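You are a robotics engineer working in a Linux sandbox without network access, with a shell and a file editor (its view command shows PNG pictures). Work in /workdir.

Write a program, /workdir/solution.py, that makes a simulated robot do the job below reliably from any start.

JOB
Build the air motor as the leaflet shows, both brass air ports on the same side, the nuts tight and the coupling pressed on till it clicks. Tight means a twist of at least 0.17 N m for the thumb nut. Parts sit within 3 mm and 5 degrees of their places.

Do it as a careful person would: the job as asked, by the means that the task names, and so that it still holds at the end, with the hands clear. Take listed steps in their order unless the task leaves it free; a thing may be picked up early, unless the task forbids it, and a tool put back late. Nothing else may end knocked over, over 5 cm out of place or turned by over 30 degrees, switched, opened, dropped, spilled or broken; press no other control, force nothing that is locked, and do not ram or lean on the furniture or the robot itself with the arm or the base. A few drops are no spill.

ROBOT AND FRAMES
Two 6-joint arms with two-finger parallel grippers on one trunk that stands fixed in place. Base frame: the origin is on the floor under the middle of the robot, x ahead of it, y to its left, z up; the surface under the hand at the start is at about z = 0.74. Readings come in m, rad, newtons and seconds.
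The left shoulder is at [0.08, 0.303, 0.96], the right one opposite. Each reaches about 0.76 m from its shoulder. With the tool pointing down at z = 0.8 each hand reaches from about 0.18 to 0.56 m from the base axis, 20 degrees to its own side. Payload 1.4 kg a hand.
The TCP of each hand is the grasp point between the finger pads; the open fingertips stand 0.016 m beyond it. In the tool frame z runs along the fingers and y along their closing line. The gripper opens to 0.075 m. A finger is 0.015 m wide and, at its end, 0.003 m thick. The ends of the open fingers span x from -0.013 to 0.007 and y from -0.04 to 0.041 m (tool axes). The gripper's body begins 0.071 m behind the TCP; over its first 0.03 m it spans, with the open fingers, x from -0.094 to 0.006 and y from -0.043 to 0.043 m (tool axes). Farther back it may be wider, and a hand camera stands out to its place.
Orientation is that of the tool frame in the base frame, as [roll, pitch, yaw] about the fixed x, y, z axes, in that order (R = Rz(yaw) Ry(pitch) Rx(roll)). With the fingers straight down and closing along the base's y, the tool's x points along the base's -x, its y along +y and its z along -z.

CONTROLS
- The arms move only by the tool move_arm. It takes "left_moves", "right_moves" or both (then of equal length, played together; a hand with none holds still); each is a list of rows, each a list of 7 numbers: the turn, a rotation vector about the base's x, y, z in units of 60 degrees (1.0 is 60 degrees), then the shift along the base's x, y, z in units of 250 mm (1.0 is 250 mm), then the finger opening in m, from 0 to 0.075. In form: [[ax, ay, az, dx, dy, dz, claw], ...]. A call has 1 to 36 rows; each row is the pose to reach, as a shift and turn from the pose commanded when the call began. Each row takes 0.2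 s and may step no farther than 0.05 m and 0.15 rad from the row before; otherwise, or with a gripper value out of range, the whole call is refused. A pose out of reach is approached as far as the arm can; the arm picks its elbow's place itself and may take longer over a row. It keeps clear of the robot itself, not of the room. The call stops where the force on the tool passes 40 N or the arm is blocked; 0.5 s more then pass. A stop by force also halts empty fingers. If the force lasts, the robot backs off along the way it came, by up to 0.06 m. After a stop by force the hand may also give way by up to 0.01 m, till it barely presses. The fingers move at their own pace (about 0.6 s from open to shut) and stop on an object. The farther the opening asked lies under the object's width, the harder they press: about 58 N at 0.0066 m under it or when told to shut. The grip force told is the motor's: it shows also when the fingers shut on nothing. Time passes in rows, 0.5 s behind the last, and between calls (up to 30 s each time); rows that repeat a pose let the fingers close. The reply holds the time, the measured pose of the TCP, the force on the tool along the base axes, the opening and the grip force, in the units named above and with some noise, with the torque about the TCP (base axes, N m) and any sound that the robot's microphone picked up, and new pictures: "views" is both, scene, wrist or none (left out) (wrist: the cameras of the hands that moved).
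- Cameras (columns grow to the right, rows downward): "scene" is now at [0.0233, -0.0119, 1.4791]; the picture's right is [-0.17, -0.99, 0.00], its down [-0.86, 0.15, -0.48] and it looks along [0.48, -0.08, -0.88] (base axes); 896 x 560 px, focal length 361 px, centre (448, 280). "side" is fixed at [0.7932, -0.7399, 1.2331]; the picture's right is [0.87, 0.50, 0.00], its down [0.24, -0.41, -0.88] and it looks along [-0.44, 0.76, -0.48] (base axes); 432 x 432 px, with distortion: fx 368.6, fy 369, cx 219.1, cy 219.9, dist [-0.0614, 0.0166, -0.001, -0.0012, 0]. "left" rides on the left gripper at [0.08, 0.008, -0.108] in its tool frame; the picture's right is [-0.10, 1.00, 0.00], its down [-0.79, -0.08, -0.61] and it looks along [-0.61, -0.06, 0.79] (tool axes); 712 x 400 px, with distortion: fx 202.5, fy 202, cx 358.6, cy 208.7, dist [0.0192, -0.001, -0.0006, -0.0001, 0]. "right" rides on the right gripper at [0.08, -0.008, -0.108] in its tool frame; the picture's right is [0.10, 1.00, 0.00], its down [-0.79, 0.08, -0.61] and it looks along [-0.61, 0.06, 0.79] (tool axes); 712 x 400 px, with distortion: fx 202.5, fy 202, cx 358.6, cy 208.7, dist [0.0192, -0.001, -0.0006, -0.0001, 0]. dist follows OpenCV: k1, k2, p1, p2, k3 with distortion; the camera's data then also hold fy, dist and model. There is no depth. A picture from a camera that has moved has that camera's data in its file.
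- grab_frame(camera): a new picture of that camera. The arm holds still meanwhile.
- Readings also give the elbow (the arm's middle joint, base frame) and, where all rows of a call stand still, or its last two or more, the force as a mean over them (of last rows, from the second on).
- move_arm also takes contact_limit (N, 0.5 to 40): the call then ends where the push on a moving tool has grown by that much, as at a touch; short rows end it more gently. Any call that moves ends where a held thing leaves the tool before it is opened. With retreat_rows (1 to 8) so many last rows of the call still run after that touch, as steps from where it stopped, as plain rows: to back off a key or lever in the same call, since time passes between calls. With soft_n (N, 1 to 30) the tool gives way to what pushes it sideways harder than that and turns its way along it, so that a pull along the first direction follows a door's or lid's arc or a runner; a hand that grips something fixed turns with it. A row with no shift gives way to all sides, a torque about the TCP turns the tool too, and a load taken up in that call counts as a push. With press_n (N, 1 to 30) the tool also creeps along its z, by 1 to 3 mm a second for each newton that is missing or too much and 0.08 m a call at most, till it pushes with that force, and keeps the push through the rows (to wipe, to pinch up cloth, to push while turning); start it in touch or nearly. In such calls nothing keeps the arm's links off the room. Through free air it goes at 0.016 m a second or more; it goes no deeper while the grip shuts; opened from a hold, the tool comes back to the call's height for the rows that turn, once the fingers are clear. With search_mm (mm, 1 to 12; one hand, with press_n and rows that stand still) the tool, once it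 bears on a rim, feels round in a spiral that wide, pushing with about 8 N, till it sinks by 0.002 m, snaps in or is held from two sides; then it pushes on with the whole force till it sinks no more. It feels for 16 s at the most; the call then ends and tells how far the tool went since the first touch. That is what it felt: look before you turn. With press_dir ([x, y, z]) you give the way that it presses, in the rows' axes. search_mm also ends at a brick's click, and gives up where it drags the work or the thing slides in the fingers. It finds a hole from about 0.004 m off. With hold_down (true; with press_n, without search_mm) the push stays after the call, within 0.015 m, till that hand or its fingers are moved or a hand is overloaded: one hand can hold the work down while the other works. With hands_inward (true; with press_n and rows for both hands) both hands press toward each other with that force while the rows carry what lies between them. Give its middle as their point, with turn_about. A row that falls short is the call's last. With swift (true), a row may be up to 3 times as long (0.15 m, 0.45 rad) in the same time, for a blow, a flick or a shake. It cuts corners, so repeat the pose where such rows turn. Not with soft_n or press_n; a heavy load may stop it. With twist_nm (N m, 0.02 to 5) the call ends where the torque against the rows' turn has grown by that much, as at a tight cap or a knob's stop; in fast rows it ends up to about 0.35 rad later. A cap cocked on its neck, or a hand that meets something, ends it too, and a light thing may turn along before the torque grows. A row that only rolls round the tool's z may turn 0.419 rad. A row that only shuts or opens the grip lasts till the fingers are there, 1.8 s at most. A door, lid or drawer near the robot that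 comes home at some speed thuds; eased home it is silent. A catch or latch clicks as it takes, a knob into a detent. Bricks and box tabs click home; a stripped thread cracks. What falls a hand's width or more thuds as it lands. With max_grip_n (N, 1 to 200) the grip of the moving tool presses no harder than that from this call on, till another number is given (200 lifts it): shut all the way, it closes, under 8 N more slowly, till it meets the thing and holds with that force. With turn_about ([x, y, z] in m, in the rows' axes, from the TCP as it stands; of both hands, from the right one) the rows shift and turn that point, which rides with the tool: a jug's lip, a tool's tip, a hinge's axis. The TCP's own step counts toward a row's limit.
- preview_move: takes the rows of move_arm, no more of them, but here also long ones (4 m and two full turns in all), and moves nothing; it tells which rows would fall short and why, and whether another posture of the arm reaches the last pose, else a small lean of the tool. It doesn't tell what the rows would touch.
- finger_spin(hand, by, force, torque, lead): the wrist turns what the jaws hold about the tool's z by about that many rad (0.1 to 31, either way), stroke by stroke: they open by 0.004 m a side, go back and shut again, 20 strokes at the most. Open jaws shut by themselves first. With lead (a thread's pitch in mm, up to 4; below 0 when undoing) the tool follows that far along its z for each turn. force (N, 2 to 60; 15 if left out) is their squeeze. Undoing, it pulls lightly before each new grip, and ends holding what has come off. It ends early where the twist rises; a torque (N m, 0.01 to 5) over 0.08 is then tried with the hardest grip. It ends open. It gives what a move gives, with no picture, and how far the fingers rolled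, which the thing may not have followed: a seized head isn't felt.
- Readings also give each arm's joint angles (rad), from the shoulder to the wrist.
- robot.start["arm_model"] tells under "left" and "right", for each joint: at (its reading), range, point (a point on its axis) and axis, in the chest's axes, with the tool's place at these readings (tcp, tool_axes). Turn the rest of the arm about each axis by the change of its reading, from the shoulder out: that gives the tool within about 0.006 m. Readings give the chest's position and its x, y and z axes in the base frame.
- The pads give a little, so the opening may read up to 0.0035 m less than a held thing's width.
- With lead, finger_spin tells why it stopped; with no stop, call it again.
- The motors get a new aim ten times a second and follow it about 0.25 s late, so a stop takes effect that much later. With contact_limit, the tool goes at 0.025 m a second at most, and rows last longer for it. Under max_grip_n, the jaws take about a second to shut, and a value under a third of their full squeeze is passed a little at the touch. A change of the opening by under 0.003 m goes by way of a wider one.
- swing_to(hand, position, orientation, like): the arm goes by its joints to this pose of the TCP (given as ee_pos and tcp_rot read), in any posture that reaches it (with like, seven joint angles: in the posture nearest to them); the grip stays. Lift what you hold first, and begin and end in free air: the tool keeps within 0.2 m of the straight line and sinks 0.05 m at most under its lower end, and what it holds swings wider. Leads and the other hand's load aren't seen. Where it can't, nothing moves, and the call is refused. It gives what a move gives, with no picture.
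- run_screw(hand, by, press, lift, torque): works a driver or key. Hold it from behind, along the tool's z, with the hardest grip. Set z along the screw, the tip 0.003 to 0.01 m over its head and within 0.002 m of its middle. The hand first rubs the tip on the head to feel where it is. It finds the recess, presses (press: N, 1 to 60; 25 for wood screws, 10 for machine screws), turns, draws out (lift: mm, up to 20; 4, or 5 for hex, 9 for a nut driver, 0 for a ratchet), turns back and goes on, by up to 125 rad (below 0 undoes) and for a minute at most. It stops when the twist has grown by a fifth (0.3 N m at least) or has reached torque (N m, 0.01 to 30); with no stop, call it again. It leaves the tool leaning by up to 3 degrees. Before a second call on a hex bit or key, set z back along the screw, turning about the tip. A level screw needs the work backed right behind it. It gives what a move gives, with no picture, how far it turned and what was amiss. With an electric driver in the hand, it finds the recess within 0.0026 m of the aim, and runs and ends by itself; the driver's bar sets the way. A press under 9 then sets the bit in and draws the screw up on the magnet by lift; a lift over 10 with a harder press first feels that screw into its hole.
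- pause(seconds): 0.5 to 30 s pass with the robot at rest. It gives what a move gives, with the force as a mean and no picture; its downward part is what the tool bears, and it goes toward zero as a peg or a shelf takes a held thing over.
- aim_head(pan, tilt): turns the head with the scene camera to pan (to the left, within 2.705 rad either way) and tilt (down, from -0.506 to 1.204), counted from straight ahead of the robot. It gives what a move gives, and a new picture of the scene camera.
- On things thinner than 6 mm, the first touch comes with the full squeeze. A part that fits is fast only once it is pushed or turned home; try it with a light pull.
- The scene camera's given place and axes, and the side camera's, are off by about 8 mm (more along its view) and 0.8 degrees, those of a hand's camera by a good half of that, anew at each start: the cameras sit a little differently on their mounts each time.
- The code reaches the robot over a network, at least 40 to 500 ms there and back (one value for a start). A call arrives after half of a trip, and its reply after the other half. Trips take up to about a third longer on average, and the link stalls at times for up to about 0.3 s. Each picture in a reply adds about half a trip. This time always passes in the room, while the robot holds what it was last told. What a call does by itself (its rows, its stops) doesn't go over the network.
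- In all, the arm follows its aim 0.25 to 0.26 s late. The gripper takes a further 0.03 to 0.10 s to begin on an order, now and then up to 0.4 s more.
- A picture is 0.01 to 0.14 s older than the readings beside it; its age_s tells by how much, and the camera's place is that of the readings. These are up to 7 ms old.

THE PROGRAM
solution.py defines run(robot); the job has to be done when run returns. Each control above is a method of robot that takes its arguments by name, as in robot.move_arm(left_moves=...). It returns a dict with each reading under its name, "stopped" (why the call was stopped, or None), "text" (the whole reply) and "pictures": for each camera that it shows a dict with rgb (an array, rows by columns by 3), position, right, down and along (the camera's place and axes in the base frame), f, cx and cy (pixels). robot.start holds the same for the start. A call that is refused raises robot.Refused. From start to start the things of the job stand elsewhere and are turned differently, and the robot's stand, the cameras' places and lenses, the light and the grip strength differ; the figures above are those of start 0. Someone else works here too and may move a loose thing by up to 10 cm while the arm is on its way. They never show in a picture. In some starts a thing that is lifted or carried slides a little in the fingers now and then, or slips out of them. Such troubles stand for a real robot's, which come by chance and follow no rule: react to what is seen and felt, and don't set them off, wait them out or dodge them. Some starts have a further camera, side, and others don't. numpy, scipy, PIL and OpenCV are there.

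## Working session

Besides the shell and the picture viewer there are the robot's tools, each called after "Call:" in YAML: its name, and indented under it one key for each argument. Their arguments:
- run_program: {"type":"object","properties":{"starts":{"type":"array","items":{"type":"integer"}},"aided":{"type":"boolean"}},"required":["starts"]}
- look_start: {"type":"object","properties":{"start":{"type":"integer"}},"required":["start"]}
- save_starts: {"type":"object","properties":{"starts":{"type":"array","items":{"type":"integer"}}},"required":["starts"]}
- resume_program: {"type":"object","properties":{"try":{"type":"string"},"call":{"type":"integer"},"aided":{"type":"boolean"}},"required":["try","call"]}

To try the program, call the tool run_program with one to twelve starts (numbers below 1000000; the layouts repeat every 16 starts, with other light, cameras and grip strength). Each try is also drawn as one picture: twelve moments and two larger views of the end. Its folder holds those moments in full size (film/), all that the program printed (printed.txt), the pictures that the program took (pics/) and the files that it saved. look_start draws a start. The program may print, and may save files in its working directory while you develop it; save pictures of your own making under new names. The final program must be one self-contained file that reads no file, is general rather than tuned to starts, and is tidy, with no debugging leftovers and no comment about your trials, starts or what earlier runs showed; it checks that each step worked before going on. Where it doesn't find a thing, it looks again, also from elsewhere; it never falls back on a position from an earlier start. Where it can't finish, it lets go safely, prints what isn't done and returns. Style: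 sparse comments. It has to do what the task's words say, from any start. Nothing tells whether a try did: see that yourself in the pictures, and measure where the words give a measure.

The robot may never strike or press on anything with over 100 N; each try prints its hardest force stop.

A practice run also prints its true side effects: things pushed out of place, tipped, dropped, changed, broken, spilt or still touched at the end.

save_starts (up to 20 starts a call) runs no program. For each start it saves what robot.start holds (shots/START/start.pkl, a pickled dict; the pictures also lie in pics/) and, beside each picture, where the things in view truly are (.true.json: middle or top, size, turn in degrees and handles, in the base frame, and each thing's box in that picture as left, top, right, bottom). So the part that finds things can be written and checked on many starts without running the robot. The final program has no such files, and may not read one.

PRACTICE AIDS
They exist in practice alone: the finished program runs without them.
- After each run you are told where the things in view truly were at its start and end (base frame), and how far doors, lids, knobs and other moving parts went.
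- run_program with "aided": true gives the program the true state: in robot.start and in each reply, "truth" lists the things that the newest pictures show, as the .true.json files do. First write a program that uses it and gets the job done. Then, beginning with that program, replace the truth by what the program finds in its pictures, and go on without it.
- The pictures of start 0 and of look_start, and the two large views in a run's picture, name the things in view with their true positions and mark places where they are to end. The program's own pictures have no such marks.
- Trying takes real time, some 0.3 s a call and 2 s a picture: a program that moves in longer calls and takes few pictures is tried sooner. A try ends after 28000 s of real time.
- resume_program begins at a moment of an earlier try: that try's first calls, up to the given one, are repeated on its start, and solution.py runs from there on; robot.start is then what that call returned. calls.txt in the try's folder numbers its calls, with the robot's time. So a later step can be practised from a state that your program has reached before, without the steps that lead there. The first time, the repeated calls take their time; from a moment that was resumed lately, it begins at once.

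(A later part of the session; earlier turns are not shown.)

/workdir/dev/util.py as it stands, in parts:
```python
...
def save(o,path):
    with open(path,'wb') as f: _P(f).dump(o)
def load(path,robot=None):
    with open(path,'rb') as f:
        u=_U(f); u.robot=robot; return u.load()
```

View /workdir/w/rec238.png

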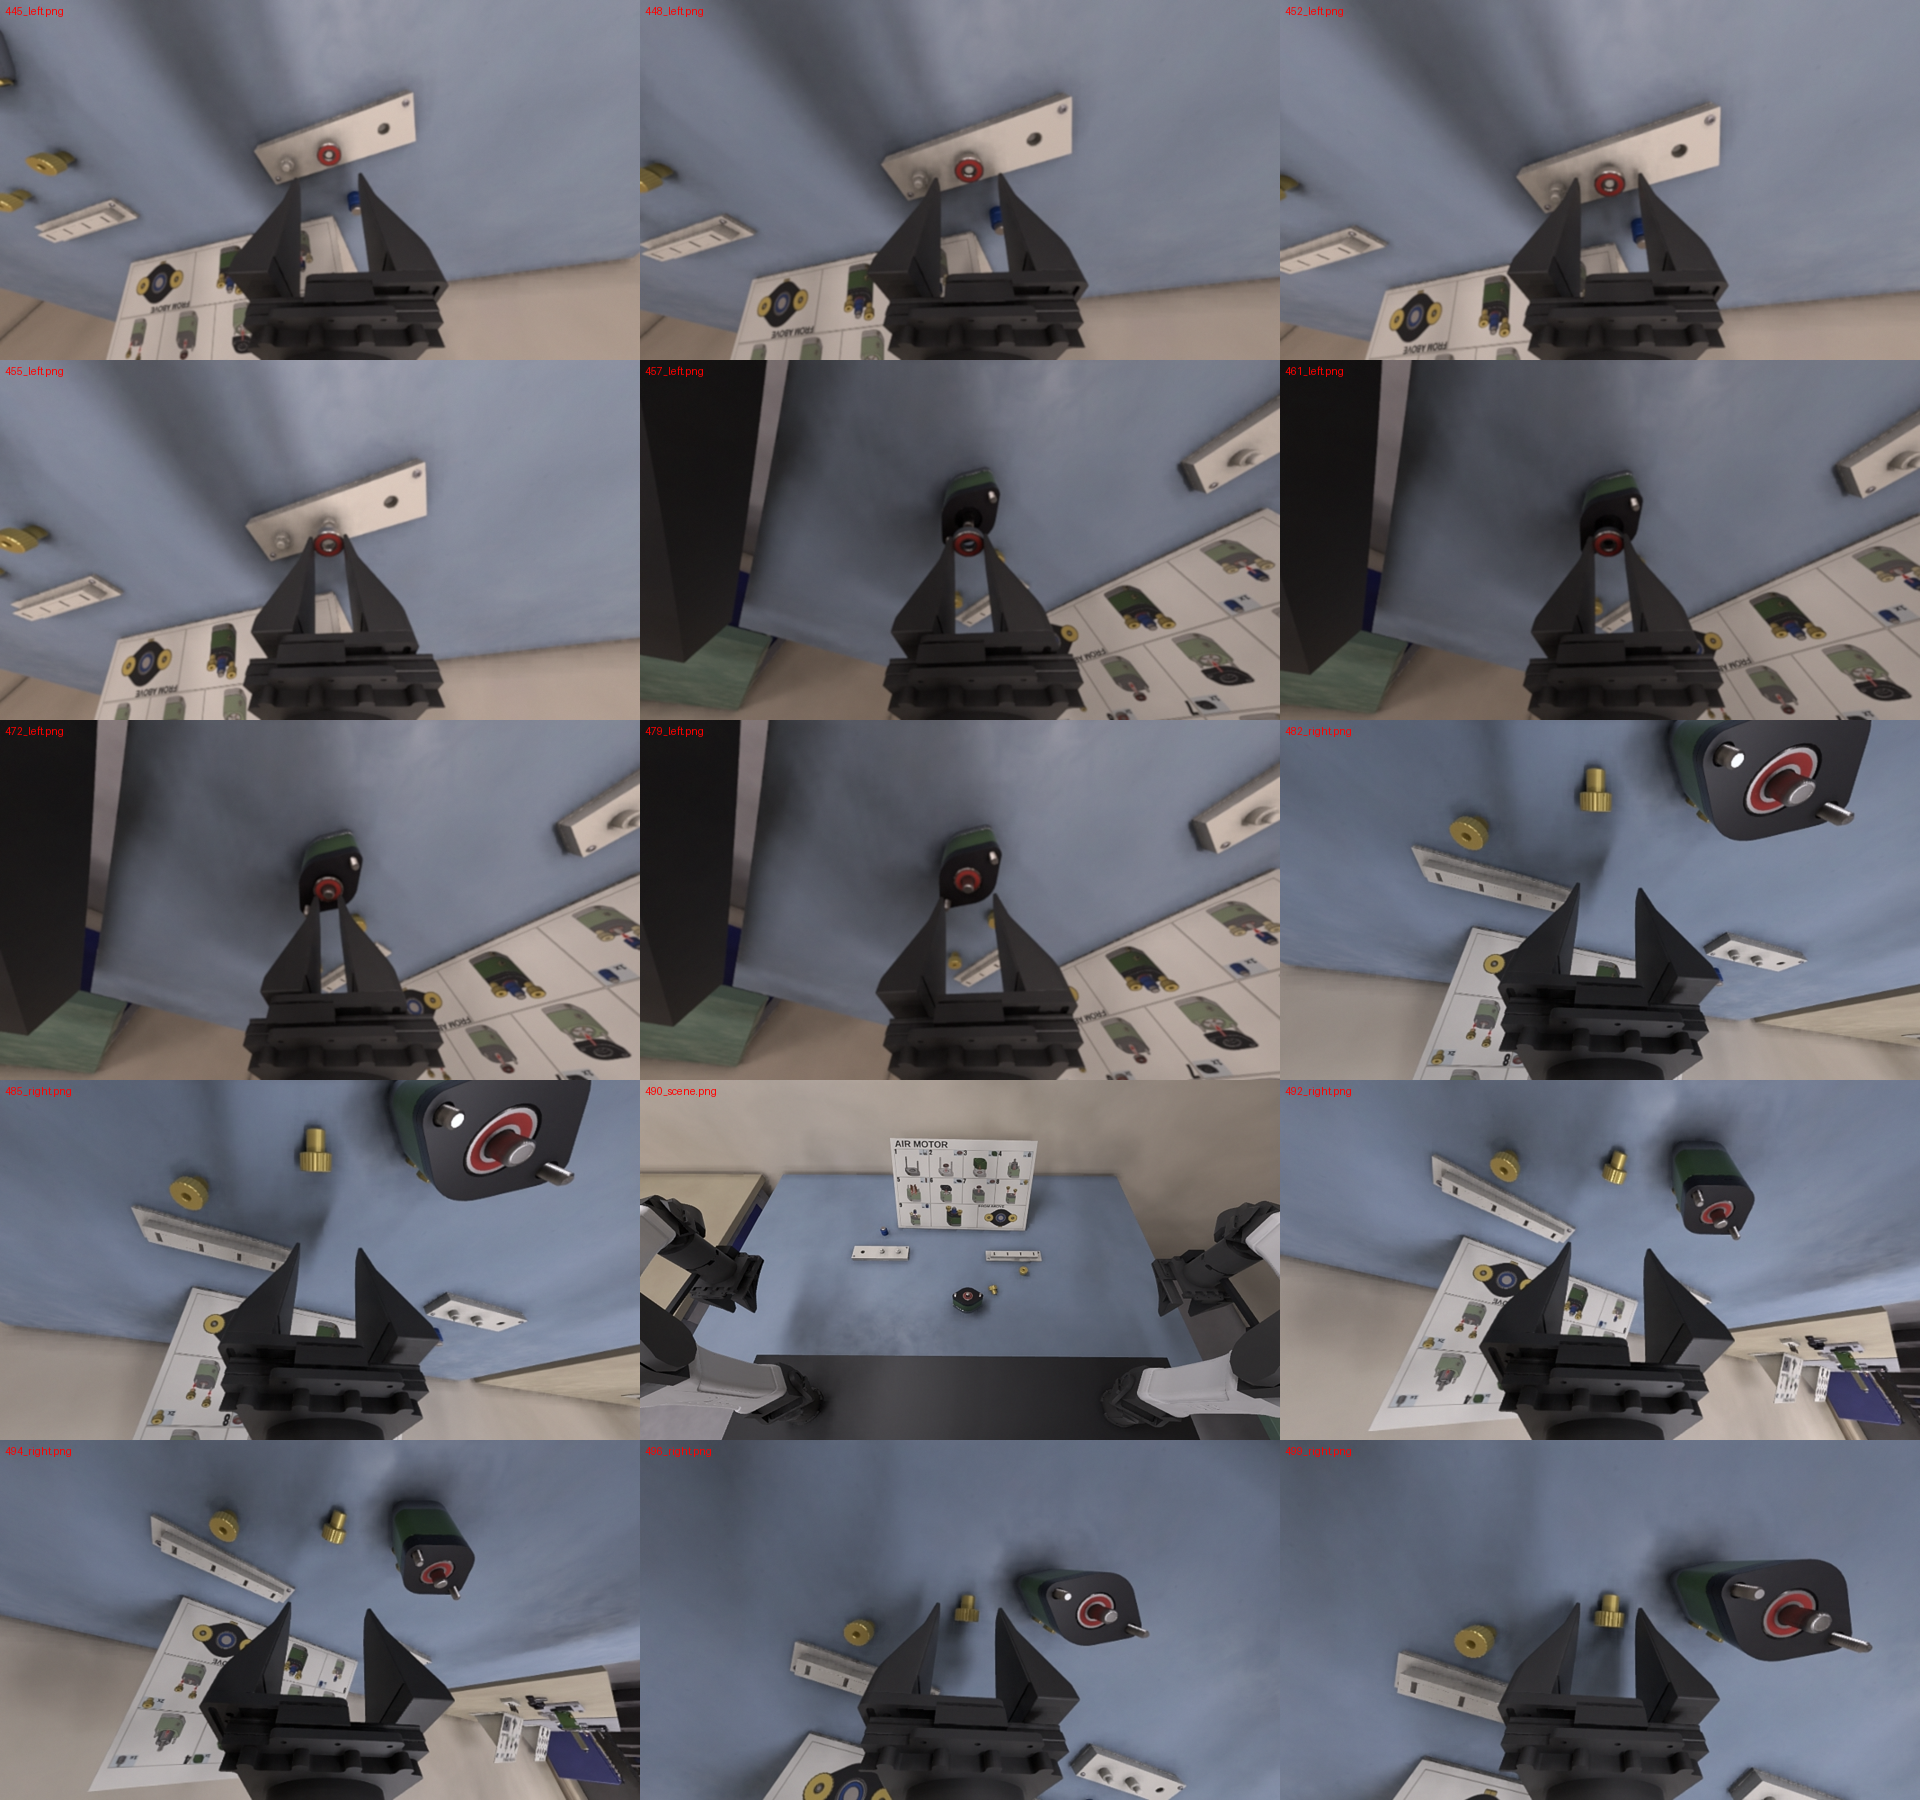

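```bash
cd /workdir; cat runs/056_start238/pics/482_right.json | head -40; python3 - <<'E'
from PIL import Image, ImageDraw
import glob,os,json,numpy as np
d='runs/056_start238/pics'
j=json.load(open(d+'/029_scene.json'));print(j)
E
ls runs/056_start238/film
```

```text
{"position": [0.3429, -0.0957, 0.9114], "right": [-0.3666, 0.9294, -0.0427], "down": [0.6319, 0.2823, 0.7218], "along": [0.6829, 0.2376, -0.6908], "f": 202.5, "cx": 358.6, "cy": 208.7, "fy": 202.0, "dist": [0.0192, -0.001, -0.0006, -0.0001, 0], "model": "radial", "age_s": 0.025}{'position': [0.0294, 0.0, 1.484], 'right': [0.0004, -1.0, 0.0], 'down': [-0.8408, -0.0004, -0.5413], 'along': [0.5413, 0.0002, -0.8408], 'f': 405.7, 'cx': 448.0, 'cy': 280.0, 'age_s': 0.051}
00_0s.png
01_46s.png
02_96s.png
03_183s.png
04_295s.png
05_458s.png
06_659s.png
07_812s.png
08_965s.png
09_1260s.png
10_1553s.png
11_1895s.png
```

View /workdir/runs/056_start238/film.png

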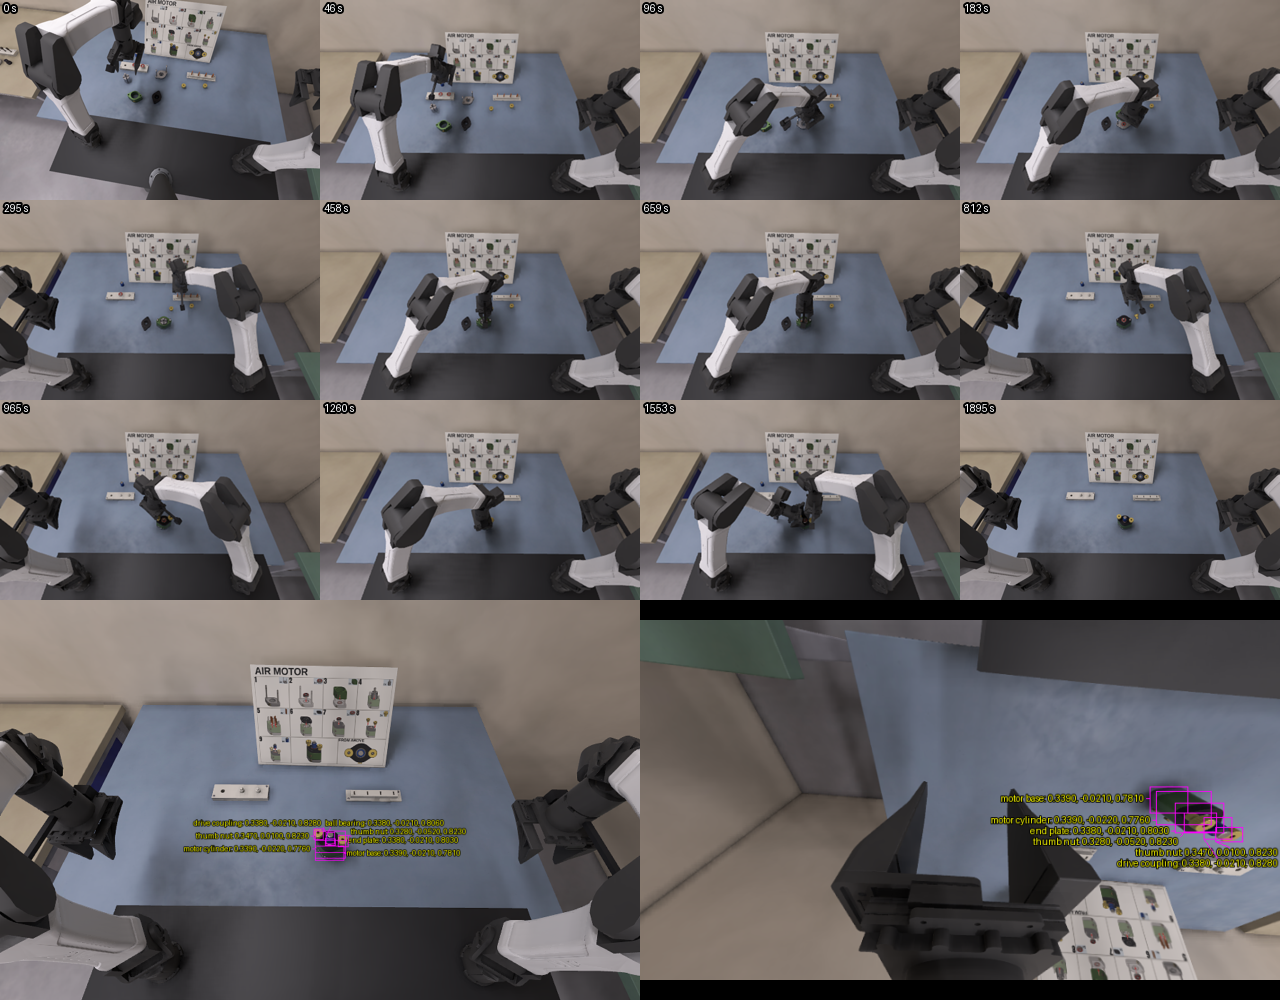

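```bash
cd /workdir; python3 - <<'E'
from PIL import Image, ImageDraw
import glob,os,json,numpy as np
d='runs/056_start238/pics'
P=np.array([0.41,-0.08,0.75]);tiles=[]
for f in sorted(glob.glob(d+'/*.png')):
    n=int(os.path.basename(f).split('_')[0])
    if not 330<=n<=486: continue
    j=json.load(open(f[:-4]+'.json'));v=P-np.array(j['position']);z=v@j['along']
    if z<0.02: continue
    u,w=j['cx']+j['f']*(v@j['right'])/z,j['cy']+j['f']*(v@j['down'])/z
    im=Image.open(f)
    if not(0<u<im.width and 0<w<im.height):continue
    r=int(j['f']*0.085/z)
    t=im.crop((int(u-r),int(w-r),int(u+r),int(w+r))).resize((270,270),Image.LANCZOS)
    ImageDraw.Draw(t).text((3,3),os.path.basename(f),fill='red');tiles.append(t)
print(len(tiles))
tiles=tiles[-35:]
o=Image.new('RGB',(7*270,((len(tiles)+6)//7)*270))
for i,t in enumerate(tiles):o.paste(t,(270*(i%7),270*(i//7)))
o.save('w/rec238b.png')
E
```

```text
24
```

View /workdir/w/rec238b.png

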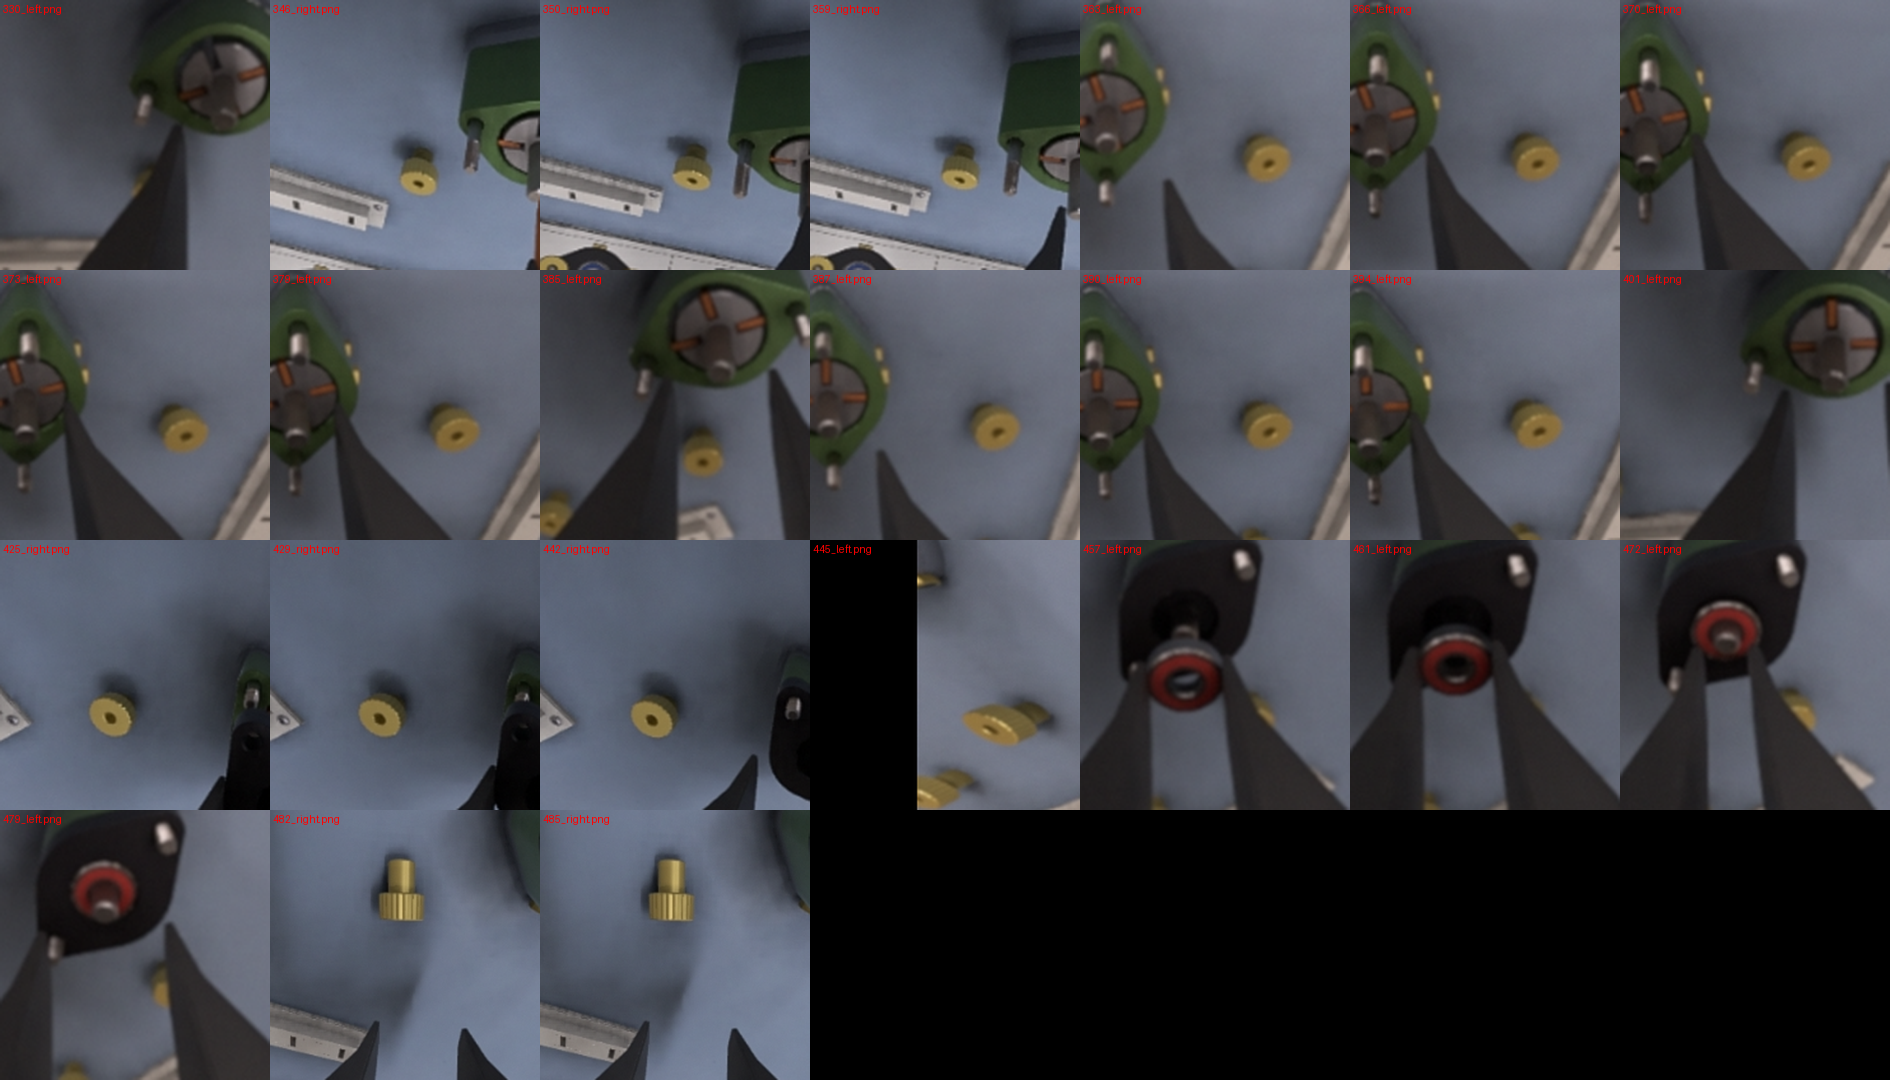

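```bash
cd /workdir; for d in runs/056_start*; do cmp solution.py $d/solution.py || echo differs $d; done; grep -n "^import\|^from" solution.py; grep -n "open(\|truth\|pickle\|imwrite\|\.save(\|print(" solution.py; grep -c "#" solution.py; python3 -m py_compile solution.py && echo ok
```

```text
6:from contextlib import suppress
8:import cv2
9:import numpy as np
10:from scipy.spatial import ConvexHull
11:from scipy.spatial.transform import Rotation
2469:        print("Stopped, since %s. Not done: %s." % (trouble, ", ".join(step[0] for step in todo)))
2476:                print("The hands are not clear, since %s." % trouble)
2478:        print("The air motor is built.")
24
ok
```

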